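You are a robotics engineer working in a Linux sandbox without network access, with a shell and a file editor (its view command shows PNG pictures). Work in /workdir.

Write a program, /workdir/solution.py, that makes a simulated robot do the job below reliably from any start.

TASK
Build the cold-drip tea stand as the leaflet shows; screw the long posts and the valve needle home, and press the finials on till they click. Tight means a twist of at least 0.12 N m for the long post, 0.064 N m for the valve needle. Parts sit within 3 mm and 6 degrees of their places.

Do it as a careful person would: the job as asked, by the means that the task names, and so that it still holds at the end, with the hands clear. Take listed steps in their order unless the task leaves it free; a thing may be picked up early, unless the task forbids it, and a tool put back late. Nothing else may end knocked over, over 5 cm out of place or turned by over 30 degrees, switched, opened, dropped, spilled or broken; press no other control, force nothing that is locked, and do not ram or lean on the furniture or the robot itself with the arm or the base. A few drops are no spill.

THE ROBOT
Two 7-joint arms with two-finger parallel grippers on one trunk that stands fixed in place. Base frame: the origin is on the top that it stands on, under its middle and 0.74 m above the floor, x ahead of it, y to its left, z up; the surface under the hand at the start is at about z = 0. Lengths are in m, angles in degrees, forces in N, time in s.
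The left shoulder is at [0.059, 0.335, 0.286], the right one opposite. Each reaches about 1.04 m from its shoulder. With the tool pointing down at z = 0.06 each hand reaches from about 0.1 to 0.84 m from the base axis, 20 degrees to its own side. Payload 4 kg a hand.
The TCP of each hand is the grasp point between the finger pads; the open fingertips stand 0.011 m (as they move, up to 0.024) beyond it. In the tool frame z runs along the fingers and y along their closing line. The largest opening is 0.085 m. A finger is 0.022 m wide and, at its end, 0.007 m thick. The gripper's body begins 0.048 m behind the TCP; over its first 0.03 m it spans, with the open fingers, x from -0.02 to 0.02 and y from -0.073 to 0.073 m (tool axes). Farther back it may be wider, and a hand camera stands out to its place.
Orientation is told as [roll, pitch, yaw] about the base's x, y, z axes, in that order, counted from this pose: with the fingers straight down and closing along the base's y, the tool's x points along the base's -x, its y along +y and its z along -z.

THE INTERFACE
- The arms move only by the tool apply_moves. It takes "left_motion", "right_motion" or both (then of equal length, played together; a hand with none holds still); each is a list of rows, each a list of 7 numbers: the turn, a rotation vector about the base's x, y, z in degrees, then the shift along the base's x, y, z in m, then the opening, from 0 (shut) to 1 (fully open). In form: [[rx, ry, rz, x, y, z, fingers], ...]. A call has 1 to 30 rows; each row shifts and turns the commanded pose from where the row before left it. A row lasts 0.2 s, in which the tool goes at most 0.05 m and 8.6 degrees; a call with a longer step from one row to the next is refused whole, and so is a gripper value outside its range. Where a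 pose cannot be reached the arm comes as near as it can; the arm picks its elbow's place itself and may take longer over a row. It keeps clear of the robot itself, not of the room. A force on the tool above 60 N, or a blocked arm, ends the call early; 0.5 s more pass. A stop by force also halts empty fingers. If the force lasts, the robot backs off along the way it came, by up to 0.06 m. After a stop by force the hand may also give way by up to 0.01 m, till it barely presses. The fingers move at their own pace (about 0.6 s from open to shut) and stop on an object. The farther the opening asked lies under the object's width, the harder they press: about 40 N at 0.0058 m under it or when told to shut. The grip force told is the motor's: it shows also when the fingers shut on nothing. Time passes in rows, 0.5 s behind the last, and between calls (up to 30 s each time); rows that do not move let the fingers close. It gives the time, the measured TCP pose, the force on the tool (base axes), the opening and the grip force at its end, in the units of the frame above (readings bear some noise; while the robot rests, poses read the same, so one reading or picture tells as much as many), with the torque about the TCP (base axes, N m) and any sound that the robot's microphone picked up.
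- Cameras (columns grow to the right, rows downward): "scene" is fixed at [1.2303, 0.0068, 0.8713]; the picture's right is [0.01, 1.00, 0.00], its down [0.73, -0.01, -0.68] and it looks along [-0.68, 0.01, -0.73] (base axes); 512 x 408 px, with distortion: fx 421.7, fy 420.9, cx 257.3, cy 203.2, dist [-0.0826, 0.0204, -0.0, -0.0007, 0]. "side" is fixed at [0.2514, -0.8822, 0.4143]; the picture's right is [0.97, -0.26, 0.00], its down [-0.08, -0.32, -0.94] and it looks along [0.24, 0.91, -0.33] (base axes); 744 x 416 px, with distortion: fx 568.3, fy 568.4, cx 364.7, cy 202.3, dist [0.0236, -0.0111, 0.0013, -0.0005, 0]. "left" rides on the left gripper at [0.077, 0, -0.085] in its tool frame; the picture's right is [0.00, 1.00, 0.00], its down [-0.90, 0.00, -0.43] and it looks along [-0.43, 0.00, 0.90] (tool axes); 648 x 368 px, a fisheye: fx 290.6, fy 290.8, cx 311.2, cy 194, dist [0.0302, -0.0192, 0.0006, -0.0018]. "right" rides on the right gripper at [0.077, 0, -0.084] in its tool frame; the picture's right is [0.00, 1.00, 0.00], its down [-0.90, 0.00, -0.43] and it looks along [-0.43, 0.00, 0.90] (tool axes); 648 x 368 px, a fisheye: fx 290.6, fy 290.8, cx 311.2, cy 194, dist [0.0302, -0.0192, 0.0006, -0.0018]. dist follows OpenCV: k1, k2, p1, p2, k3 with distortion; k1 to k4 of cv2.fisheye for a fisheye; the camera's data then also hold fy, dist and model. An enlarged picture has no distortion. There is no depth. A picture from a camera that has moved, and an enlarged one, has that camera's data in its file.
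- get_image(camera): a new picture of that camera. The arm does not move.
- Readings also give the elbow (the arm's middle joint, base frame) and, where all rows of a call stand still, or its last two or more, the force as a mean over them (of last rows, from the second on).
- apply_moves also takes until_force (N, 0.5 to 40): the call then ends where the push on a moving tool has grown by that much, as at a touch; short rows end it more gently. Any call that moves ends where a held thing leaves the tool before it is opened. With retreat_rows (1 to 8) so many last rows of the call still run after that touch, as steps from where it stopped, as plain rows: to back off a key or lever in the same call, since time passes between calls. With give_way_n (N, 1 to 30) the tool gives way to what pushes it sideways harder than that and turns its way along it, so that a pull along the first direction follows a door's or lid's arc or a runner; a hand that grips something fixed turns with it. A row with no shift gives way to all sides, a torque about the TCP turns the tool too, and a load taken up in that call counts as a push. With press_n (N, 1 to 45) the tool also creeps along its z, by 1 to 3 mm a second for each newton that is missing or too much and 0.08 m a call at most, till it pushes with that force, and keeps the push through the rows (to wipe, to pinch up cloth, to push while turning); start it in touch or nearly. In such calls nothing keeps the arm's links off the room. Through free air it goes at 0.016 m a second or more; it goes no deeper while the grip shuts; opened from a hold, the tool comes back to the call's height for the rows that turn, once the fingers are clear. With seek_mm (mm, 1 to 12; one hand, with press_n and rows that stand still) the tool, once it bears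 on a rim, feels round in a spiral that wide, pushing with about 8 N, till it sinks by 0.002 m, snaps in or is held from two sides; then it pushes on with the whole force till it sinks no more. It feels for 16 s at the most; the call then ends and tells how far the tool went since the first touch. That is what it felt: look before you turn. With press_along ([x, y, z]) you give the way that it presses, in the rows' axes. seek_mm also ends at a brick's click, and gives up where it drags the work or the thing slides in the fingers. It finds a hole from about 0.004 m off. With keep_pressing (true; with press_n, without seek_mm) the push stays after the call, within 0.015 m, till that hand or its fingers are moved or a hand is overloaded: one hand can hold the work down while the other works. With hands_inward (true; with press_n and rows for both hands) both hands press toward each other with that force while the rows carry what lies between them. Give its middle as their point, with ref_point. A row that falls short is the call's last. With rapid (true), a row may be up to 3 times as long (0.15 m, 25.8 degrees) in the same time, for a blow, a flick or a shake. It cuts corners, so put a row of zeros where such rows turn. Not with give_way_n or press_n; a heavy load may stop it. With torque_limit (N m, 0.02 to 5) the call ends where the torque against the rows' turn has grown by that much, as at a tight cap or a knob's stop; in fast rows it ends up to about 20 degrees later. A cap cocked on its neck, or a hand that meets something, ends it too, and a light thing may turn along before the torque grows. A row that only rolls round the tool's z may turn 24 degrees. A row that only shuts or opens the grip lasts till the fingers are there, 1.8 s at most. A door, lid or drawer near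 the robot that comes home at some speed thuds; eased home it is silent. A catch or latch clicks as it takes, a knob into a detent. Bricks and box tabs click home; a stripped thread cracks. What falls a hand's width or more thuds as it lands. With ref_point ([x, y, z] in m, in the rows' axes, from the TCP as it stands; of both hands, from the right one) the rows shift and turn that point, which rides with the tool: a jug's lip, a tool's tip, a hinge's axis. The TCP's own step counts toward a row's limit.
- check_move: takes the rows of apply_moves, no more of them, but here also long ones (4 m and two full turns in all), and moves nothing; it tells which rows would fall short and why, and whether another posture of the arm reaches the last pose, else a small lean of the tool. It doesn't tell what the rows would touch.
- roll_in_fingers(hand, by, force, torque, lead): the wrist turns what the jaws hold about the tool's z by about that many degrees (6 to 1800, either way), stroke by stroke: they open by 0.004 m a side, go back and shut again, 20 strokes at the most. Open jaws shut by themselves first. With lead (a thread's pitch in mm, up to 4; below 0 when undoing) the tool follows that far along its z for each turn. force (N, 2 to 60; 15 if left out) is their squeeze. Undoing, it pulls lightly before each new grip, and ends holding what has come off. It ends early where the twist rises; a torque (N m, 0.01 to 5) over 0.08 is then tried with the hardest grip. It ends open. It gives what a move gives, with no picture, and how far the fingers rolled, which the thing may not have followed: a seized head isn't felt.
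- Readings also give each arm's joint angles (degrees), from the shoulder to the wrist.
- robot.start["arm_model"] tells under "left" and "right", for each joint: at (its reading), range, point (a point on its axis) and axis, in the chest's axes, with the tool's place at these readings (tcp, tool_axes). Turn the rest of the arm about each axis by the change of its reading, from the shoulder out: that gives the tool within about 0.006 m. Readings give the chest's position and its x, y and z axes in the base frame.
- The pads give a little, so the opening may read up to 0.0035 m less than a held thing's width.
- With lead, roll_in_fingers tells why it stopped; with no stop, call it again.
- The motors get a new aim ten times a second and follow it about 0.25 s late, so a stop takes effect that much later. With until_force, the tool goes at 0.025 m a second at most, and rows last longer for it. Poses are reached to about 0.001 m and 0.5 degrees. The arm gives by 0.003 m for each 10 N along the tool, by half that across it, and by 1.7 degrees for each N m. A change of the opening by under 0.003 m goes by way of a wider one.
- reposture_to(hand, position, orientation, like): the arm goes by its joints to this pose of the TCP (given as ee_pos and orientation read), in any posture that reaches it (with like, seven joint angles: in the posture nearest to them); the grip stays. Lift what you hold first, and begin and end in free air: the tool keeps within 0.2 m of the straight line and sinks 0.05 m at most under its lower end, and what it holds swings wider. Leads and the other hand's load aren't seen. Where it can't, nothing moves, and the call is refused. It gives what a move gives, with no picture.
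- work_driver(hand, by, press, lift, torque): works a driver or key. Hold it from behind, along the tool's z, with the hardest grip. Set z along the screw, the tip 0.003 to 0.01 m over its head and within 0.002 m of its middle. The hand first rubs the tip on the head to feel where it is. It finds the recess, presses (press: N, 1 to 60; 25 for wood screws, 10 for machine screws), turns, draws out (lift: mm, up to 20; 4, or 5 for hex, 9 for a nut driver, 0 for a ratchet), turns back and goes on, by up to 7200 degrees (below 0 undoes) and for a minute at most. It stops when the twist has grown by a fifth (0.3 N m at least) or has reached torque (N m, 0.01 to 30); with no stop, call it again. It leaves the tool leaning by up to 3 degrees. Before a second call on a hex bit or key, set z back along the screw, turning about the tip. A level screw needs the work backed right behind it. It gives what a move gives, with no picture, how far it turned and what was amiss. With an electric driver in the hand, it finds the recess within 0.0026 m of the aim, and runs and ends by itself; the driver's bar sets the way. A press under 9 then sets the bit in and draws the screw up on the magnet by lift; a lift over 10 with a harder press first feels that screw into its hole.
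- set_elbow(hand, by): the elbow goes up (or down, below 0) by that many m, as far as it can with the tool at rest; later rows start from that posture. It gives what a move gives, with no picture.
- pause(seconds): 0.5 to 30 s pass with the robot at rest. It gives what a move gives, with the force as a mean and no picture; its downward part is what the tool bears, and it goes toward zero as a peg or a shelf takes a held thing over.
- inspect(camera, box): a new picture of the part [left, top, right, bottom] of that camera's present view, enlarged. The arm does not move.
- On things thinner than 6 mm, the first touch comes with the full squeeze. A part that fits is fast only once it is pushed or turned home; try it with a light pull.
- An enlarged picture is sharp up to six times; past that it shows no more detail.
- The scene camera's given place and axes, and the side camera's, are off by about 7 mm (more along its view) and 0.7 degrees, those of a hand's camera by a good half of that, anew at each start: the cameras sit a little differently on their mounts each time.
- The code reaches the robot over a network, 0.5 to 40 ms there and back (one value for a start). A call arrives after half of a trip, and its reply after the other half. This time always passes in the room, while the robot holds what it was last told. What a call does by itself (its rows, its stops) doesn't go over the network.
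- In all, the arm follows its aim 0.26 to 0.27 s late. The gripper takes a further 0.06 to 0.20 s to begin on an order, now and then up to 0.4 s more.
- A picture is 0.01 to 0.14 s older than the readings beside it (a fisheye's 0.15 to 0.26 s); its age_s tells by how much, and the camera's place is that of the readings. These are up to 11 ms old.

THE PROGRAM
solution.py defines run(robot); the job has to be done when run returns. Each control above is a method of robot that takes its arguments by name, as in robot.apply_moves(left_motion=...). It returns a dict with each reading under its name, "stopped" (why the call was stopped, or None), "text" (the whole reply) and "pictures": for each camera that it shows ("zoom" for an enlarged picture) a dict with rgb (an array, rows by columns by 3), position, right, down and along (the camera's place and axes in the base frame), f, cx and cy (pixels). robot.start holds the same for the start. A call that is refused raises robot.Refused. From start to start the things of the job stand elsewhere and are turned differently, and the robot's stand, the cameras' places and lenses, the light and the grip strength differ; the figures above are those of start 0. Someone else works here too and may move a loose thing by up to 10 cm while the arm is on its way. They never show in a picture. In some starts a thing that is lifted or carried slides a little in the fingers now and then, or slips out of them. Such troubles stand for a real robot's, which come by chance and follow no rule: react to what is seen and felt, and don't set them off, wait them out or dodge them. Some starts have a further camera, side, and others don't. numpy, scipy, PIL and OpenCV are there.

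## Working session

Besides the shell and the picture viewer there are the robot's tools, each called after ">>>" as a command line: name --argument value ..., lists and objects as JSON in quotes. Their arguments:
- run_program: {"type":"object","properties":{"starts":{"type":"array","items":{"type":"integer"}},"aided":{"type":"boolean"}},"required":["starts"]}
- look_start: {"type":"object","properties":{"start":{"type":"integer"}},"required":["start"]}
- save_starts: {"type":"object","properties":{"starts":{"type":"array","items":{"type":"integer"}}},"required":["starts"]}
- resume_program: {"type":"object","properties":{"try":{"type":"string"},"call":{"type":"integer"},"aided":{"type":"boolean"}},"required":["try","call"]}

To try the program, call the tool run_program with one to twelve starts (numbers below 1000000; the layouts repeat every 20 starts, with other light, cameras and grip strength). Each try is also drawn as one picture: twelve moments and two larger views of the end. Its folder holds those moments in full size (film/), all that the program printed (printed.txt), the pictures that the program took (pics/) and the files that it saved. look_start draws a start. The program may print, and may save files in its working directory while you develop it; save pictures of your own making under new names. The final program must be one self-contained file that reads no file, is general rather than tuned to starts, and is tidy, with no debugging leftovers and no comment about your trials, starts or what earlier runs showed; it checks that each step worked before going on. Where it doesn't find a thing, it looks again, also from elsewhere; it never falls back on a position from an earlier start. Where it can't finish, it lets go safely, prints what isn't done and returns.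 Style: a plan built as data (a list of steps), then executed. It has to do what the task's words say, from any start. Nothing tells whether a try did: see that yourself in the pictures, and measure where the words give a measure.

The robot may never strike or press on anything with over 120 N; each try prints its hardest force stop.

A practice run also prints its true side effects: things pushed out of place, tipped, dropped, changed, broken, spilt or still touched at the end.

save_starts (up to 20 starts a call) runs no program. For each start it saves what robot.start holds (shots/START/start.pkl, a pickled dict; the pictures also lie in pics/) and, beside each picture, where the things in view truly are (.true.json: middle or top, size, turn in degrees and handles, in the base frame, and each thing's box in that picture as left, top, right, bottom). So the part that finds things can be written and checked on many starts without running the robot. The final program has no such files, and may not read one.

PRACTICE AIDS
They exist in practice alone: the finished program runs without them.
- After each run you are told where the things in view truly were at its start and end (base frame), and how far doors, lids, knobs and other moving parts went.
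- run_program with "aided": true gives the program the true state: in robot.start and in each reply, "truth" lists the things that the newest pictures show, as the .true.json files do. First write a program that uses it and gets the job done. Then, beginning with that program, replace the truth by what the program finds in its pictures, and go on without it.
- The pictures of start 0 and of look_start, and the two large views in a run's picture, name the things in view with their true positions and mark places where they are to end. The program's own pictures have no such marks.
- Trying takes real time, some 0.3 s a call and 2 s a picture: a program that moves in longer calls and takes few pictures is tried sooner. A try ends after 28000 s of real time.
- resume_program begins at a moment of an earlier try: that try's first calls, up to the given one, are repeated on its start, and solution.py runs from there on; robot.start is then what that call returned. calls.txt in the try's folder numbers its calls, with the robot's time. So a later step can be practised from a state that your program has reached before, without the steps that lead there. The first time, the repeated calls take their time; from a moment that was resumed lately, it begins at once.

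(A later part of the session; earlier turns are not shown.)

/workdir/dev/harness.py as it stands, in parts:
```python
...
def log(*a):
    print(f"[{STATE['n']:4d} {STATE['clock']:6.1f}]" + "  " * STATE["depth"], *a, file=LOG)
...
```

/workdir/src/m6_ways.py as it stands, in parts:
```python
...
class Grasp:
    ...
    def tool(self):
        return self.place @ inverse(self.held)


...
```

```bash
cd /workdir && cat > lg.sh <<'EOF'
#!/bin/bash
# lg.sh run from to
awk -v a=${2:-0} -v b=${3:-99999} '{n=substr($0,2,4)+0} n>=a && n<=b' runs/$1/log.txt | grep -v 'joints allow a turn about the tool.s z of": \[[-0-9., ]*\]} \["[a-z]* joints allow[^"]*"\]$' | grep -v '> park\|< park\|< pick\|< fetch\|< carry \|< measure_load\|< measure_stand' | sed -e 's/  */ /g' -e 's/stopped in row//; s/: the force on the tool changed by as much as was.*//; s/ cpu0\.[0-9]//; s/ z=(-\?0.000,-\?0.000,1.000)//g' | cut -c1-${W:-190}
EOF
chmod +x lg.sh; W=260 ./lg.sh 013_start0 82 112
```

```text
[ 82 135.8] apply R n9 d[ 0. 0. -16.] {'until_force': 4.0} -> [536.5 106.5 121. ] [ 0.5 0.4 -45.4] w22.2 g39 F[ 1.7 1.2 -0.3] Tz-0.02 STOP  9 (right hand)
[ 82 135.8] < insert = (535.6,105.4,30.0 h-45.4)
[ 82 135.8] > screw_home right long post@75,16
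[ 83 199.0] roll_ R n1 d[0 0 0] {'by': 1800, 'torque': 0.2, 'lead': 1.0} -> [536.8 106.4 118.1] [-0.4 -0.5 44.6] w32.2 g0 F[-0.4 0.7 0.1] Tz0.00 
[ 83 199.0] extra {'fingers rolled': 990.0, 'strokes': 6} ['fingers rolled: 990.0', 'strokes: 6']
[ 84 202.1] apply R n13 d[0. 0. 0.] -> [537.6 107.1 118. ] [ -0.1 0.2 134.7] w32.2 g0 F[0. 0.1 0.8] Tz-0.01 
[ 85 251.4] roll_ R n1 d[0 0 0] {'by': 1800, 'torque': 0.2, 'lead': 1.0} -> [536.6 105.5 117.2] [ 0.3 1.1 -134.7] w32.2 g0 F[-0.3 0.9 -0.1] Tz-0.01 STOP the twist at the wrist rose to the torque asked for
[ 85 251.4] extra {'fingers rolled': 441.0, 'strokes': 5} ['fingers rolled: 441.0', 'strokes: 5']
[ 85 251.4] < screw_home = None
[ 86 252.6] apply R n2 d[0. 0. 0.] -> [536.6 105.5 117.2] [ 0.3 1.1 -134.7] w44.5 g0 F[-0.2 0.4 -0.5] Tz0.00 
[ 87 254.7] apply R n8 d[ 0. 0. 60.] -> [536.5 105.4 178. ] [ 0.2 1.1 -134.7] w44.5 g0 F[-1.1 -0.8 0.8] Tz-0.01 
[ 89 255.8] apply R n2 d[-28.1 -28.4 0. ] -> [508.1 77.2 177.1] [ 0.3 1.2 -134.7] w44.5 g0 F[-0.7 -0.5 0.1] Tz0.00 
[ 90 255.8] look right [536. 105. 86.] r110 dist174 f448
[ 90 255.8] fit measure_stand q0.87 d [-0. 0.1 -0. ] rot [-0. 0. -0.2]
[ 90 255.8] < measure_seat view90 long post@75,16 [[.,(535.6,105.4,26.0 h-45.4)]] = (536.7,106.3,26.0 h44.1)
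[ 90 255.8] fit check_fit q1.00 d [-0.5 0.1 -0.3] rot [-0.3 0.3 0. ]
[ 90 255.8] < check_fit right long post@75,16 long post(535.6,105.4,26.0 h-45.4)s0.87 = True
[ 90 255.8] truth long post [ 0.3 -0.3 0. ] yaw 5.0 tilt 0 z [0.026, 0.146]
[ 90 255.8] < carry_out = True
[ 90 255.8] > carry_out long post@-75,16
[ 90 255.8] > fetch long post@-75,16
[ 90 255.8] < choose_grasp [long post(200.3,-131.0,10.0 h0.2)s0.73] [0] list24 0.029 = [left,long post(200.3,-131.0,10.0 h0.2)s0.73,Grasp(t0 o40 held(0.0,0.0,91.2 z=(0.000,0.000,-1.000) h180.0))]
[ 90 255.8] > pick left long post(200.3,-131.0,10.0 h0.2)s0.73 Grasp(t0 o40 held(0.0,0.0,91.2 z=(0.000,0.000,-1.000) h180.0))
[ 92 259.9] apply R n16 d[ -36.8 -531.4 214.4] -> [ 470.8 -453.3 391.1] [ -0.3 0.1 163.3] w44.5 g0 F[ 0.2 -0.2 0.8] Tz-0.02 
[ 94 264.7] apply L n21 d[-271.4 -585.5 -225.5] -> [ 199.3 -130.9 167. ] [ -0.4 -0.1 149.9] w40.4 g0 F[-0.2 -0.9 1. ] Tz0.01 
[ 95 264.7] look left [ 200. -131. 70.] r81 dist199 f742
[ 95 264.7] fit confirm q0.94 d [ 0.5 -0.5 -0. ] rot [ 0. -0. -0.1]
[ 95 264.7] < confirm left long post(200.3,-131.0,10.0 h0.2)s0.73 = True
[ 95 264.7] truth long post [0.2 1.4 0. ] yaw 45.0 tilt 0 z [0.01, 0.13]
[ 96 268.4] apply L n15 d[ 2.5 -1.5 -65.8] {'until_force': 4.0} -> [ 201.2 -133.3 101.3] [ 0. 0.1 150. ] w40.4 g0 F[ 0.1 -0.4 0.2] Tz0.02 
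[ 97 269.7] apply L n2 d[0. 0. 0.] -> [ 201.3 -133. 102. ] [ -0.2 0.1 150.5] w21.3 g40 F[0.1 1.4 0.1] Tz0.01 
[ 98 272.1] apply L n9 d[ 0. 0. 65.] -> [ 200.9 -133.4 167.1] [ 0. 0.1 150.5] w21.3 g40 F[ 0.2 0.2 -1.1] Tz-0.04 
[ 98 272.1] > insert left long post@-75,16
[ 100 275.7] apply L n15 d[192.6 154.7 -19.2] -> [392.8 21.3 147.1] [ 0.1 0.4 149.6] w21.3 g40 F[-0.1 -0.5 0.4] Tz-0.02 
[ 101 275.7] look left [429. 2. 103.] r110 dist136 f328
[ 101 275.7] fit measure_load q0.85 d [-0.6 -0.1 -0.2] rot [0.4 0.1 0. ]
[ 101 275.7] held (-0.5,0.5,92.2 z=(0.007,0.001,-1.000) h-179.6)
[ 101 275.7] truth long post [-0.6 1.3 0.1] yaw 44.0 tilt 1 z [0.055, 0.175]
[ 101 275.7] fit measure_stand q0.80 d [ 0.1 -0.1 -0.2] rot [-0. 0. 0.5]
[ 101 275.7] < measure_seat view101 long post@-75,16 [[.,(392.6,20.6,54.9 z=(0.000,0.001,1.000) h149.2)]] = (430.5,-1.5,26.0 h44.5)
[ 102 278.2] apply L n9 d[ 36.4 -23.2 0.2] {'until_force': 4.0} -> [430.6 -2.2 148. ] [ 0. 0.3 149.6] w21.3 g40 F[ 0.6 -0.8 0. ] Tz-0.02 
[ 103 279.3] apply L n3 d[ 0.1 1.3 -13.8] {'until_force': 4.0} -> [429.9 -1.2 134.2] [ 0.5 0.6 149.6] w21.3 g40 F[ 0.8 -0.1 -1.4] Tz-0.01 
[ 104 281.5] apply L n9 d[ 0. 0. -16.] {'until_force': 4.0} -> [431.3 -0.4 122.1] [ 0.3 0.7 149.6] w21.3 g40 F[ 1.7 0.1 -2. ] Tz0.00 STOP  8 (left hand)
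[ 104 281.5] < insert = (430.5,-1.5,30.0 h149.2)
[ 104 281.5] > screw_home left long post@-75,16
[ 105 344.1] roll_ L n1 d[0 0 0] {'by': 1800, 'torque': 0.2, 'lead': 1.0} -> [430.4 0.9 120.1] [ -0.5 -0.1 -70.3] w32.4 g0 F[0.1 0.2 0.2] Tz-0.01 
[ 105 344.1] extra {'fingers rolled': 940.0, 'strokes': 6} ['fingers rolled: 940.0', 'strokes: 6']
[ 106 347.3] apply L n13 d[0. 0. 0.] -> [430.7 0.8 120. ] [-0.2 0.2 19.7] w32.4 g0 F[ 0.1 -0.9 0.3] Tz-0.01 
[ 107 399.5] roll_ L n1 d[0 0 0] {'by': 1800, 'torque': 0.2, 'lead': 1.0} -> [430.7 -0.6 118.4] [ 0.3 0.2 116.1] w32.4 g0 F[0.5 0.3 0.7] Tz0.00 STOP the twist at the wrist rose to the torque asked for
[ 107 399.5] extra {'fingers rolled': 488.0, 'strokes': 6} ['fingers rolled: 488.0', 'strokes: 6']
[ 107 399.5] < screw_home = None
[ 108 400.9] apply L n2 d[0. 0. 0.] -> [430.7 -0.6 118.4] [ 0.3 0.2 116.1] w44.4 g0 F[0.3 0. 0. ] Tz0.00 
[ 109 403.0] apply L n8 d[ 0. 0. 60.] -> [430.6 -0.1 179.2] [ 0.3 0.2 116.1] w44.4 g0 F[-1.5 0.7 0. ] Tz0.01 
[ 111 404.0] apply L n2 d[-17.6 35.9 0. ] -> [412.5 36.2 178.7] [ 0.2 0.3 116.1] w44.4 g0 F[ 0.8 0.3 -0.6] Tz-0.03 
[ 112 404.0] look left [431. -1. 86.] r110 dist182 f449
[ 112 404.0] fit measure_stand q0.91 d [-0.5 -0.2 -0. ] rot [ 0. -0. -0.1]
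[ 112 404.0] < measure_seat view112 long post@-75,16 [[.,(430.5,-1.5,26.0 h149.2)]] = (429.9,-1.6,26.0 h44.5)
[ 112 404.0] fit check_fit q0.96 d [-0.1 0.1 -0.1] rot [ 0.5 -0.1 -0. ]
[ 112 404.0] < check_fit left long post@-75,16 long post(430.5,-1.5,26.0 h149.2)s0.81 = True
[ 112 404.0] truth long post [0.1 1.6 0. ] yaw 46.0 tilt 0 z [0.026, 0.146]
[ 112 404.0] < carry_out = True
[ 112 404.0] > carry_out coaster@0,16
[ 112 404.0] > fetch coaster@0,16
[ 112 404.0] < choose_grasp [coaster(805.8,92.6,10.0 h0.2)s0.68] list7 list24 0.020 = None
[ 112 404.0] > reposition coaster(805.8,92.6,10.0 h0.2)s0.68
[ 112 404.0] < choose_grasp [coaster(805.8,92.6,10.0 h0.2)s0.68] list15 list144 0.040 = [left,coaster(805.8,92.6,10.0 h0.2)s0.68,Grasp(t20 o76 held(-10.5,0.0,24.5 z=(0.342,0.000,-0.940) h180.0))] cpu2.0
[ 112 404.0] > pick left coaster(805.8,92.6,10.0 h0.2)s0.68 Grasp(t20 o76 held(-10.5,0.0,24.5 z=(0.342,0.000,-0.940) h180.0))
```

```bash
cd /workdir && ./lg.sh 013_start0 113 236 | grep -v 'apply [LR] n[0-9]* d\[[^]]*\] ->.*g0'
```

```text
[ 115 410.5] look left [806. 93. 16.] r50 dist199 f1228
[ 115 410.5] fit confirm q1.00 d [ 0.5 -0.4 0.1] rot [ 0. 0. -0.]
[ 115 410.5] < confirm left coaster(805.8,92.6,10.0 h0.2)s0.68 = True
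[ 115 410.5] truth cork coaster [-0.3 1.8 -0.1] yaw 104.0 tilt 0 z [0.01, 0.022]
[ 116 413.9] apply L n14 d[ -2.8 -0.8 -64.7] {'until_force': 4.0} -> [803.6 91.9 37.5] [ 0. 20.1 165.2] w76.8 g0 F[-1.1 -0.8 0.8] Tz-0.06 
[ 117 415.3] apply L n2 d[0. 0. 0.] -> [803.3 91.8 38.3] [ 0. 19.8 165.2] w57.6 g39 F[-1. 0.6 -0.5] Tz-0.02 
[ 118 417.6] apply L n9 d[ 0. 0. 65.] -> [803.9 92. 102.5] [ 0. 19.8 165.2] w57.6 g40 F[ 0.2 -0.7 -0.6] Tz0.01 
[ 118 417.6] > set_down left list144
[ 120 422.7] apply L n21 d[-498. -143.1 -23.4] -> [305.8 -50.3 79.2] [ 0.1 19.7 -164.9] w57.6 g40 F[-0.7 -0.6 1.4] Tz0.00 
[ 121 422.7] look left [305. -50. 57.] r50 dist138 f790
[ 121 422.7] fit measure_load q0.99 d [-0.1 -1.4 0. ] rot [-0.2 0.6 -0. ]
[ 121 422.7] held (-10.3,1.3,26.3 z=(0.349,-0.001,-0.937) h180.0)
[ 121 422.7] truth cork coaster [-0.4 0.8 -0. ] yaw 135.0 tilt 1 z [0.051, 0.064]
[ 122 426.6] apply L n16 d[ 38.4 11.6 -32. ] {'until_force': 4.0} -> [344.9 -39.2 47.4] [ 0.1 20.2 -164.9] w57.6 g39 F[ 0. -0.1 0. ] Tz0.01 
[ 123 428.5] apply L n9 d[ 0. 0. -16.] {'until_force': 3} -> [344.8 -39.4 38. ] [ 0.2 20.2 -164.9] w57.6 g39 F[1.7 0.5 1.3] Tz-0.04 STOP  7 (left hand)
[ 125 432.1] < set_down = None
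[ 125 432.1] < reposition = None cpu2.5
[ 125 432.1] < choose_grasp [coaster(344.7,-40.7,10.0 h-165.0)s0.57] list7 list24 0.020 = [left,coaster(344.7,-40.7,10.0 h-165.0)s0.57,Grasp(t0 o76 held(-0.5,0.0,23.8 z=(0.000,0.000,-1.000) 
[ 125 432.1] > pick left coaster(344.7,-40.7,10.0 h-165.0)s0.57 Grasp(t0 o76 held(-0.5,0.0,23.8 z=(0.000,0.000,-1.000) h180.0))
[ 128 436.7] look left [345. -41. 16.] r50 dist187 f1183
[ 128 436.7] fit confirm q0.99 d [ 0.3 0.2 -0.1] rot [ 0. -0. 0.]
[ 128 436.7] < confirm left coaster(344.7,-40.7,10.0 h-165.0)s0.57 = False
[ 128 436.7] truth cork coaster [-0.7 0.7 0. ] yaw 135.0 tilt 0 z [0.01, 0.022]
[ 128 436.7] > study left coaster(344.7,-40.7,10.0 h-165.0)s0.23
[ 131 438.0] look left [345. -41. 16.] r70 dist204 f842
[ 134 440.7] look left [345. -41. 16.] r70 dist204 f839
[ 137 443.3] look left [345. -41. 16.] r70 dist204 f841
[ 137 443.3] < study = True
[ 137 443.3] < choose_grasp [coaster(344.7,-41.1,10.0 h0.0)s0.74] list7 list24 0.020 = [left,coaster(344.7,-41.1,10.0 h0.0)s0.74,Grasp(t0 o76 held(-0.5,0.0,23.8 z=(0.000,0.000,-1.000) h180.0
[ 137 443.3] > pick left coaster(344.7,-41.1,10.0 h0.0)s0.74 Grasp(t0 o76 held(-0.5,0.0,23.8 z=(0.000,0.000,-1.000) h180.0))
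[ 141 455.7] look left [345. -41. 16.] r50 dist186 f1181
[ 141 455.7] fit confirm q0.99 d [-0.2 0.4 -0.1] rot [0. 0. 0.]
[ 141 455.7] < confirm left coaster(344.7,-41.1,10.0 h0.0)s0.74 = True
[ 141 455.7] truth cork coaster [ 0.5 -0.3 0.1] yaw 135.0 tilt 0 z [0.01, 0.022]
[ 142 459.2] apply L n14 d[ 0.2 0.3 -63.7] {'until_force': 4.0} -> [342.5 -39.7 33.9] [ 0.1 0.1 -30.1] w76.2 g0 F[ 0.4 -0.2 0.3] Tz0.00 
[ 143 460.5] apply L n2 d[0. 0. 0.] -> [342.6 -39.6 34. ] [ 0.1 0.1 -30.1] w57.1 g40 F[ 0.4 -0.9 -0.3] Tz0.03 
[ 144 462.9] apply L n9 d[ 0. 0. 65.] -> [343.1 -39. 99.5] [ 0.1 0.1 -30.1] w57.1 g39 F[-0.8 -0.1 -0.7] Tz-0.01 
[ 144 462.9] > insert left coaster@0,16
[ 146 467.1] apply L n17 d[139.6 90.4 -28.6] -> [481.2 51. 70.3] [ 0.3 0.2 -0.9] w56.7 g38 F[0.5 0.6 0.4] Tz0.03 
[ 147 467.1] look left [483. 51. 42.] r110 dist141 f352
[ 147 467.1] fit measure_load q0.93 d [ 0.4 0.2 -0.4] rot [-0.2 0.9 0. ]
[ 147 467.1] held (-1.2,0.2,24.5 z=(-0.013,0.006,-1.000) h179.9)
[ 147 467.1] truth stand plinth [ 0.5 1.7 -27.8] yaw 45.0 tilt 0 z [0.01, 0.037]
[ 147 467.1] truth cork coaster [ 0.5 -0.3 1.2] yaw 168.0 tilt 0 z [0.047, 0.059]
[ 147 467.1] fit measure_stand q0.95 d [-0.1 0.2 -0.1] rot [-0. 0. -0.]
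[ 147 467.1] < measure_seat view147 coaster@0,16 [[.,(482.4,51.3,45.8 z=(0.017,0.000,1.000) h-0.8)]] = (482.3,53.1,26.0 h44.5)
[ 148 468.0] apply L n1 d[-1.9 1.9 0.3] {'until_force': 4.0} -> [479.3 52.9 71. ] [ 0.3 -0.3 -0.8] w56.7 g38 F[-0.3 -0.2 -0.5] Tz-0.01 
[ 149 469.2] apply L n3 d[ 1.4 -0.1 -12.6] {'until_force': 4.0} -> [480.8 52.2 58.2] [ 0.3 -0.8 -0.8] w56.7 g38 F[-1. 0.3 0.2] Tz-0.02 
[ 150 471.1] apply L n6 d[ 0. 0. -12.] {'until_force': 4.0} -> [480.7 52.6 49.9] [ 0.3 -0.8 -0.8] w56.7 g38 F[-0.1 0.3 0.7] Tz0.00 STOP  6 (left hand)
[ 150 471.1] < insert = (482.3,53.1,26.0 h-0.8)
[ 155 475.6] look left [482. 53. 32.] r110 dist167 f410
[ 155 475.6] fit measure_stand q0.85 d [ 0.5 -0.1 -0.2] rot [-0. -0. -0.4]
[ 155 475.6] < measure_seat view155 coaster@0,16 [[.,(482.3,53.1,26.0 h-0.8)]] = (482.8,53.0,26.0 h44.1)
[ 155 475.6] fit check_fit q0.77 d [0.2 0.2 0.2] rot [ 0.2 -1.3 0. ]
[ 155 475.6] < check_fit left coaster@0,16 coaster(482.3,53.1,26.0 h-0.8)s0.53 = True
[ 155 475.6] truth stand plinth [ 1.2 0. -8. ] yaw 45.0 tilt 0 z [0.01, 0.037]
[ 155 475.6] truth cork coaster [0.2 0. 0. ] yaw 168.0 tilt 0 z [0.026, 0.038]
[ 155 475.6] < carry_out = True cpu9.3
[ 155 475.6] > carry_out beaker@0,28
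[ 155 475.6] > fetch beaker@0,28
[ 155 475.6] > study right beaker(548.8,-102.5,74.0 z=(-0.000,0.000,-1.000) h-0.4)s0.50
[ 160 485.6] look right [ 549. -102. 42.] r82 dist196 f692
[ 163 488.2] look right [ 549. -102. 42.] r82 dist196 f697
[ 166 490.9] look right [ 549. -102. 42.] r82 dist195 f695
[ 166 490.9] < study = True cpu1.3
[ 166 490.9] < choose_grasp [beaker(547.1,-103.0,10.0 h0.0)s0.79] list7 list24 0.018 = [right,beaker(547.1,-103.0,10.0 h0.0)s0.79,Grasp(t0 o72 held(0.0,0.0,55.6 z=(0.000,0.000,-1.000) h180.0
[ 166 490.9] > pick right beaker(547.1,-103.0,10.0 h0.0)s0.79 Grasp(t0 o72 held(0.0,0.0,55.6 z=(0.000,0.000,-1.000) h180.0))
[ 169 494.6] look right [ 547. -103. 42.] r62 dist182 f967
[ 169 494.6] fit confirm q0.96 d [-0.3 -0.4 -0.1] rot [-0. -0. -0.1]
[ 169 494.6] < confirm right beaker(547.1,-103.0,10.0 h0.0)s0.79 = True
[ 169 494.6] truth white beaker [2.2 0.3 0.1] yaw 164.0 tilt 0 z [0.01, 0.074]
[ 170 498.3] apply R n15 d[ 1.2 -1. -65. ] {'until_force': 4.0} -> [ 546.5 -102.9 65.6] [ -0.3 0.1 -60. ] w72.5 g0 F[-1.1 -0.5 -0.6] Tz0.01 
[ 171 500.2] apply R n2 d[0. 0. 0.] -> [ 547.3 -102.8 66.1] [ -0.2 0. -60. ] w54.1 g40 F[1. 0.8 2.4] Tz0.00 
[ 172 502.6] apply R n9 d[ 0. 0. 65.] -> [ 547.5 -103.3 130.7] [ 0. 0. -60.1] w54.1 g39 F[-0.4 0.2 -1. ] Tz-0.01 
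[ 172 502.6] > insert right beaker@0,28
[ 174 506.1] apply R n14 d[-69.3 137.3 -18.3] -> [476.7 33.7 112.7] [ -0.2 0.4 -105.5] w54.1 g40 F[-0.3 0.7 -1.1] Tz0.00 
[ 175 506.1] look right [483. 53. 79.] r110 dist124 f340
[ 175 506.1] fit measure_load q0.96 d [-1.3 0.1 -0.2] rot [-0.3 -0. -0. ]
[ 175 506.1] held (-0.5,-1.2,56.4 z=(0.005,-0.005,-1.000) h-179.9)
[ 175 506.1] truth white beaker [ 1.8 -0.9 0.7] yaw 118.0 tilt 0 z [0.056, 0.121]
[ 175 506.1] fit measure_stand q0.87 d [ 0.2 0.4 -0.1] rot [-0. 0. 0.2]
[ 175 506.1] fit measure_seat q0.97 d [-0.5 -0. -0. ] rot [-0. 0. -0.]
[ 175 506.1] < measure_seat view175 beaker@0,28 [[.,(475.3,34.0,56.3 z=(-0.003,-0.002,1.000) h-105.6)]] = (481.5,53.3,38.0 h44.3)
[ 176 507.6] apply R n4 d[ 5.5 19.2 0.2] {'until_force': 4.0} -> [483.2 53.6 112.2] [ -0.2 0.4 -105.5] w54.1 g39 F[-1. 1.1 -0.2] Tz-0.01 
[ 177 508.8] apply R n3 d[ -0.1 -0.5 -12.8] {'until_force': 4.0} -> [483.6 52.5 99.9] [ -0.2 0.4 -105.5] w54.1 g40 F[ 0.3 0.1 -1.6] Tz0.02 
[ 178 510.5] apply R n5 d[ 0. 0. -9.] {'until_force': 4.0} -> [483.4 52.8 94.1] [ -0.1 0.3 -105.5] w54.1 g39 F[-0.4 -0.1 -0.1] Tz0.03 STOP  5 (right hand)
[ 178 510.5] < insert = (481.5,53.3,38.0 h-105.6)
[ 183 515.0] look right [482. 53. 70.] r110 dist165 f427
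[ 183 515.0] fit measure_stand q0.84 d [-0.6 -0.2 -0.1] rot [-0. -0. -0.3]
[ 183 515.0] fit measure_seat q0.87 d [ 0.3 0.7 -0. ] rot [ 0. -0. 0.]
[ 183 515.0] < measure_seat view183 beaker@0,28 [[.,(481.5,53.3,38.0 h-105.6)]] = (482.8,53.8,38.0 h44.1)
[ 183 515.0] fit check_fit q0.93 d [-0.6 -1.1 -0.4] rot [-0.3 0.1 0. ]
[ 183 515.0] < check_fit right beaker@0,28 beaker(481.5,53.3,38.0 h-105.6)s0.66 = True
[ 183 515.0] truth white beaker [ 0.5 -1.1 0. ] yaw 118.0 tilt 0 z [0.038, 0.102]
[ 183 515.0] < carry_out = True cpu3.3
[ 183 515.0] > carry_out shelf@0,116
[ 183 515.0] > fetch shelf@0,116
[ 183 515.0] < choose_grasp [shelf(431.9,-242.6,20.0 h44.5)s0.58,shelf(369.9,-181.2,20.0 h44.4)s0.57] list7 [[0.000,(482.5,53.1,126.0 h44.1)],[0.000,(482.5,53.1,126.0 h-135.9)]] 0.034 = [rig
[ 183 515.0] > pick right shelf(431.9,-242.6,20.0 h44.5)s0.58 Grasp(t0 o76 held(0.0,0.0,17.3 z=(0.000,0.000,-1.000) h180.0))
[ 186 519.6] look right [ 432. -243. 25.] r119 dist173 f434
[ 186 519.6] fit confirm q0.95 d [-0.1 0.1 0.1] rot [-0. 0. -0.2]
[ 186 519.6] < confirm right shelf(431.9,-242.6,20.0 h44.5)s0.58 = True
[ 186 519.6] truth stand shelf [ 0.3 -1.5 -0.1] yaw 45.0 tilt 0 z [0.02, 0.03]
[ 187 523.2] apply R n15 d[ 0.2 1.4 -65.5] {'until_force': 4.0} -> [ 432.4 -242.3 36.7] [ 0.1 -0.3 -135.5] w76.0 g0 F[ 0.2 0.3 -0.1] Tz0.00 
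[ 188 524.9] apply R n2 d[0. 0. 0.] -> [ 432.4 -242.2 36.8] [ 0.1 -0.3 -135.5] w58.2 g40 F[0.7 0.3 0.5] Tz0.00 
[ 189 527.3] apply R n9 d[ 0. 0. 65.] -> [ 431.9 -241.3 101.9] [ 0.1 -0.3 -135.5] w58.2 g40 F[ 0.3 0.9 -1.1] Tz0.03 
[ 189 527.3] > insert right shelf@0,116
[ 191 531.2] apply R n16 d[ 20.6 266.3 74.4] -> [451.8 23.9 176.4] [ 0.1 -0.3 -135.5] w58.2 g40 F[-0.6 -0.1 -0.5] Tz-0.03 
[ 192 531.2] look right [482. 53. 148.] r110 dist111 f324
[ 192 531.2] fit measure_load q0.86 d [-0.7 1.1 -3. ] rot [-0.5 0.7 -0.3]
[ 192 531.2] held (1.1,-1.3,19.7 z=(0.009,0.004,-1.000) h-179.5)
[ 192 531.2] truth stand shelf [ 0.3 -1.5 -0.7] yaw 44.0 tilt 0 z [0.156, 0.166]
[ 192 531.2] fit measure_stand q0.71 d [-0. -0.3 0. ] rot [-0. 0. -0.]
[ 192 531.2] fit measure_seat q0.85 d [0.2 0.2 0. ] rot [-0. -0. -0.]
[ 192 531.2] < measure_seat view192 shelf@0,116 [[.,(451.6,25.5,156.7 z=(0.012,0.008,1.000) h-136.0)]] = (482.7,53.0,126.0 h44.0)
[ 193 533.6] apply R n8 d[29.3 26.6 3. ] {'until_force': 4.0} -> [482. 51. 178.5] [ 0.4 0.7 -135.5] w58.2 g40 F[-0.2 -0.5 0.5] Tz0.01 
[ 194 534.5] apply R n2 d[ 0.6 0.3 -7.8] {'until_force': 4.0} -> [482.4 51. 170.7] [ 0. 0.3 -135.5] w58.2 g40 F[-0.3 0.8 -0.3] Tz-0.01 
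[ 195 538.3] apply R n15 d[ 0. 0. -29.] {'until_force': 4.0} -> [482.9 51.3 146.5] [ 0. -0.1 -135.5] w58.2 g40 F[-0.3 0.7 0.3] Tz0.02 STOP  15 (right hand)
[ 195 538.3] < insert = (482.7,53.0,126.0 h-136.0)
[ 200 542.6] look right [483. 53. 131.] r110 dist158 f408
[ 200 542.6] fit measure_stand q0.66 d [ 0.7 0.2 -0.1] rot [-0. -0. -0.]
[ 200 542.6] fit measure_seat q0.91 d [-0.1 -0.1 -0. ] rot [-0. -0. 0.]
[ 200 542.6] < measure_seat view200 shelf@0,116 [[.,(482.7,53.0,126.0 h-136.0)]] = (482.1,53.0,126.0 h44.0)
[ 200 542.6] fit check_fit q0.97 d [ 0.4 -0.2 -0.8] rot [-0.2 0.7 -0.1]
[ 200 542.6] < check_fit right shelf@0,116 shelf(482.7,53.0,126.0 h-136.0)s0.80 = True
[ 200 542.6] truth stand shelf [ 0.8 -1. 0. ] yaw 45.0 tilt 0 z [0.126, 0.136]
[ 200 542.6] < carry_out = True cpu1.1
[ 200 542.6] > carry_out dripper@0,102
[ 200 542.6] > fetch dripper@0,102
[ 200 542.6] < choose_grasp [dripper(556.5,208.0,10.0 h0.0)s0.70] list7 list24 0.046 = [left,dripper(556.5,208.0,10.0 h0.0)s0.70,Grasp(t0 o72 held(-0.5,0.0,47.6 z=(0.000,0.000,-1.000) h180.0
[ 200 542.6] > pick left dripper(556.5,208.0,10.0 h0.0)s0.70 Grasp(t0 o72 held(-0.5,0.0,47.6 z=(0.000,0.000,-1.000) h180.0))
[ 205 550.1] look left [556. 208. 35.] r57 dist191 f1049
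[ 205 550.1] fit confirm q0.95 d [-0.3 -0.4 0. ] rot [0. 0. 0.]
[ 205 550.1] < confirm left dripper(556.5,208.0,10.0 h0.0)s0.70 = True
[ 205 550.1] truth green dripper [-0.2 1.5 -0. ] yaw 45.0 tilt 0 z [0.01, 0.06]
[ 206 553.8] apply L n15 d[ -0.4 0.2 -65.6] {'until_force': 4.0} -> [556.6 208.6 57.9] [ -0.2 -0.1 -165.4] w72.9 g0 F[0.3 0.4 0.1] Tz0.02 
[ 207 555.5] apply L n2 d[0. 0. 0.] -> [556.5 208.8 57.8] [ -0.2 -0.1 -165.4] w53.7 g39 F[-0.2 0.5 0. ] Tz0.00 
[ 208 557.8] apply L n9 d[ 0. 0. 65.] -> [555.8 208.6 123.5] [ -0.2 -0.1 -165.4] w53.7 g40 F[ 0.2 0.6 -0.6] Tz0.00 
[ 208 557.8] > insert left dripper@0,102
[ 210 560.3] apply L n9 d[-110.7 -163.7 83.1] -> [445.6 44.7 207.2] [ -0.1 -0.2 -166.7] w53.7 g40 F[-0.4 -0.3 -0.7] Tz0.03 
[ 211 560.3] look left [482. 53. 160.] r110 dist139 f335
[ 211 560.3] fit measure_load q0.90 d [ 0.9 -1.2 -0.5] rot [0.1 0.4 0. ]
[ 211 560.3] held (-1.0,1.5,48.3 z=(0.004,0.000,-1.000) h179.6)
[ 211 560.3] truth green dripper [-1. 1.9 0.1] yaw 44.0 tilt 0 z [0.159, 0.209]
[ 211 560.3] fit measure_stand q0.67 d [-0.1 0.5 -0.1] rot [0. 0. 0.1]
[ 211 560.3] fit measure_seat q0.97 d [ 0.2 -0.2 -0. ] rot [-0. 0. -0.]
[ 211 560.3] < measure_seat view211 dripper@0,102 [[.,(444.8,43.1,158.9 z=(0.008,-0.000,1.000) h-166.3)]] = (484.3,50.3,112.0 h44.1)
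[ 212 563.1] apply L n9 d[39.8 7.9 0.5] {'until_force': 4.0} -> [485.3 53.6 207. ] [ 0. 0.3 -166.7] w53.7 g39 F[-0.9 0.2 0.1] Tz0.01 
[ 213 564.4] apply L n4 d[ -0.6 -1.7 -17.8] {'until_force': 4.0} -> [485.2 51.5 189.7] [ -0.1 0.2 -166.7] w53.7 g40 F[ 0.4 0.2 -0.7] Tz0.00 
[ 214 568.5] apply L n17 d[ 0. 0. -33.] {'until_force': 4.0} -> [485.1 51.4 160.2] [ 0. 0.2 -166.8] w53.7 g40 F[-0.8 -0.4 0.3] Tz0.00 STOP  17 (left hand)
[ 214 568.5] < insert = (484.3,50.3,112.0 h-166.3)
[ 219 572.8] look left [484. 50. 137.] r110 dist179 f442
[ 219 572.8] fit measure_stand q0.66 d [ 0.7 -0.6 -0. ] rot [-0. 0. 0.2]
[ 219 572.8] fit measure_seat q0.98 d [ 0. 0. -0.] rot [ 0. 0. -0.]
[ 219 572.8] < measure_seat view219 dripper@0,102 [[.,(484.3,50.3,112.0 h-166.3)]] = (483.8,49.9,112.0 h44.3)
[ 219 572.8] fit check_fit q0.86 d [ 0.3 -0.1 -0.2] rot [0.6 0.6 0. ]
[ 219 572.8] < check_fit left dripper@0,102 dripper(484.3,50.3,112.0 h-166.3)s0.83 = True
[ 219 572.8] truth stand shelf [ 0.2 2.1 -6. ] yaw 45.0 tilt 0 z [0.126, 0.136]
[ 219 572.8] truth green dripper [0.2 1.1 0. ] yaw 44.0 tilt 0 z [0.112, 0.162]
[ 219 572.8] < carry_out = True cpu1.4
[ 219 572.8] > carry_out strainer@0,115.5
[ 219 572.8] > fetch strainer@0,115.5
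[ 219 572.8] < choose_grasp [strainer(795.8,307.5,0.0 h-0.2)s0.62] list7 list24 0.050 = [left,strainer(795.8,307.5,0.0 h-0.2)s0.62,Grasp(t20 o70 held(-22.1,0.0,57.7 z=(0.342,0.000,-0.940) h1
[ 219 572.8] > pick left strainer(795.8,307.5,0.0 h-0.2)s0.62 Grasp(t20 o70 held(-22.1,0.0,57.7 z=(0.342,0.000,-0.940) h180.0))
[ 222 577.5] look left [796. 307. 22.] r54 dist217 f1239
[ 222 577.5] fit confirm q0.95 d [-0.4 0.1 -0. ] rot [ 0. -0. 0.]
[ 222 577.5] < confirm left strainer(795.8,307.5,0.0 h-0.2)s0.62 = True
[ 222 577.5] truth leaf strainer [-0.4 0.4 0.7] yaw 106.0 tilt 0 z [0.0, 0.045]
[ 223 581.3] apply L n15 d[ -1.2 0.7 -65.4] {'until_force': 4.0} -> [795.5 308.8 61.9] [ 0.1 19.9 -150.3] w70.4 g0 F[-0.1 0. 0.1] Tz-0.03 
[ 224 583.2] apply L n2 d[0. 0. 0.] -> [795.5 308.6 62. ] [ 0.1 20. -150.3] w50.9 g40 F[-0.2 -1.2 0.6] Tz-0.01 
[ 225 585.5] apply L n9 d[ 0. 0. 65.] -> [794.9 307.9 127.4] [ 0.1 20. -150.3] w50.9 g39 F[-0.8 -0.1 -0.7] Tz0.00 
[ 225 585.5] > insert left strainer@0,115.5
[ 227 590.1] apply L n19 d[-350.7 -267.8 110.8] -> [445.1 40.5 238.2] [ -0.1 19.7 -165.8] w50.9 g39 F[ 0.3 -0.5 0.6] Tz0.02 
[ 228 590.1] look left [484. 50. 173.] r110 dist172 f429
[ 228 590.1] fit measure_load q0.89 d [ 1. -1.2 -0.6] rot [-0.1 -0.2 -0. ]
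[ 228 590.1] held (-21.3,1.3,58.9 z=(0.340,-0.001,-0.941) h179.9)
[ 228 590.1] truth leaf strainer [-1.2 0.7 0.1] yaw 91.0 tilt 0 z [0.176, 0.221]
[ 228 590.1] fit measure_stand q0.53 d [ 0.2 -0.1 -0.1] rot [0. 0. 0.9]
[ 228 590.1] fit measure_seat q0.71 d [ 0. -0. -0.] rot [0. 0. 0.]
[ 228 590.1] < measure_seat view228 strainer@0,115.5 [[.,(445.1,39.3,175.6 z=(0.003,-0.000,1.000) h-165.7)]] = (485.0,49.8,125.5 h45.2)
[ 229 592.8] apply L n9 d[39.2 10.8 0.5] {'until_force': 4.0} -> [484.8 51.9 239.4] [ -0.1 19.7 -165.7] w50.9 g40 F[0.1 0.2 0.3] Tz0.00 
[ 230 593.9] apply L n3 d[ 0. -0.9 -10.3] {'until_force': 4.0} -> [484.8 51. 227.9] [ -0.2 19.7 -165.8] w50.9 g40 F[ 0.2 0.3 -0.6] Tz0.04 
[ 231 599.0] apply L n23 d[ 0. 0. -45.] {'until_force': 4.0} -> [484.6 50.8 188.5] [ -0.1 19.8 -165.8] w50.9 g40 F[ 0.2 -0.2 0.7] Tz0.01 STOP  23 (left hand)
[ 231 599.0] < insert = (485.0,49.8,125.5 h-165.7)
[ 236 603.5] look left [485. 50. 148.] r110 dist219 f576
[ 236 603.5] fit measure_stand q0.68 d [ 0.4 0.6 -0. ] rot [-0. -0. -0.6]
[ 236 603.5] fit measure_seat q0.82 d [-0. 0. 0.] rot [ 0. 0. -0.]
[ 236 603.5] < measure_seat view236 strainer@0,115.5 [[.,(485.0,49.8,125.5 h-165.7)]] = (483.4,50.4,125.5 h44.5)
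[ 236 603.5] fit check_fit q0.95 d [ 0.7 -1.6 0.1] rot [-0.3 -1. 0. ]
[ 236 603.5] < check_fit left strainer@0,115.5 strainer(485.0,49.8,125.5 h-165.7)s0.80 = True
[ 236 603.5] truth green dripper [ 0.6 0.6 -10.8] yaw 44.0 tilt 0 z [0.112, 0.162]
[ 236 603.5] truth leaf strainer [ 0.6 -0.4 1.1] yaw 92.0 tilt 0 z [0.126, 0.171]
[ 236 603.5] < carry_out = True cpu1.5
[ 236 603.5] > carry_out spreader@0,154
[ 236 603.5] > fetch spreader@0,154
[ 236 603.5] < choose_grasp [spreader(674.1,53.9,10.0 h-0.0)s0.81] list7 list24 0.022 = [left,spreader(674.1,53.9,10.0 h-0.0)s0.81,Grasp(t0 o32 held(-0.5,0.0,35.5 z=(0.000,0.000,-1.000) h180
[ 236 603.5] > pick left spreader(674.1,53.9,10.0 h-0.0)s0.81 Grasp(t0 o32 held(-0.5,0.0,35.5 z=(0.000,0.000,-1.000) h180.0))
```

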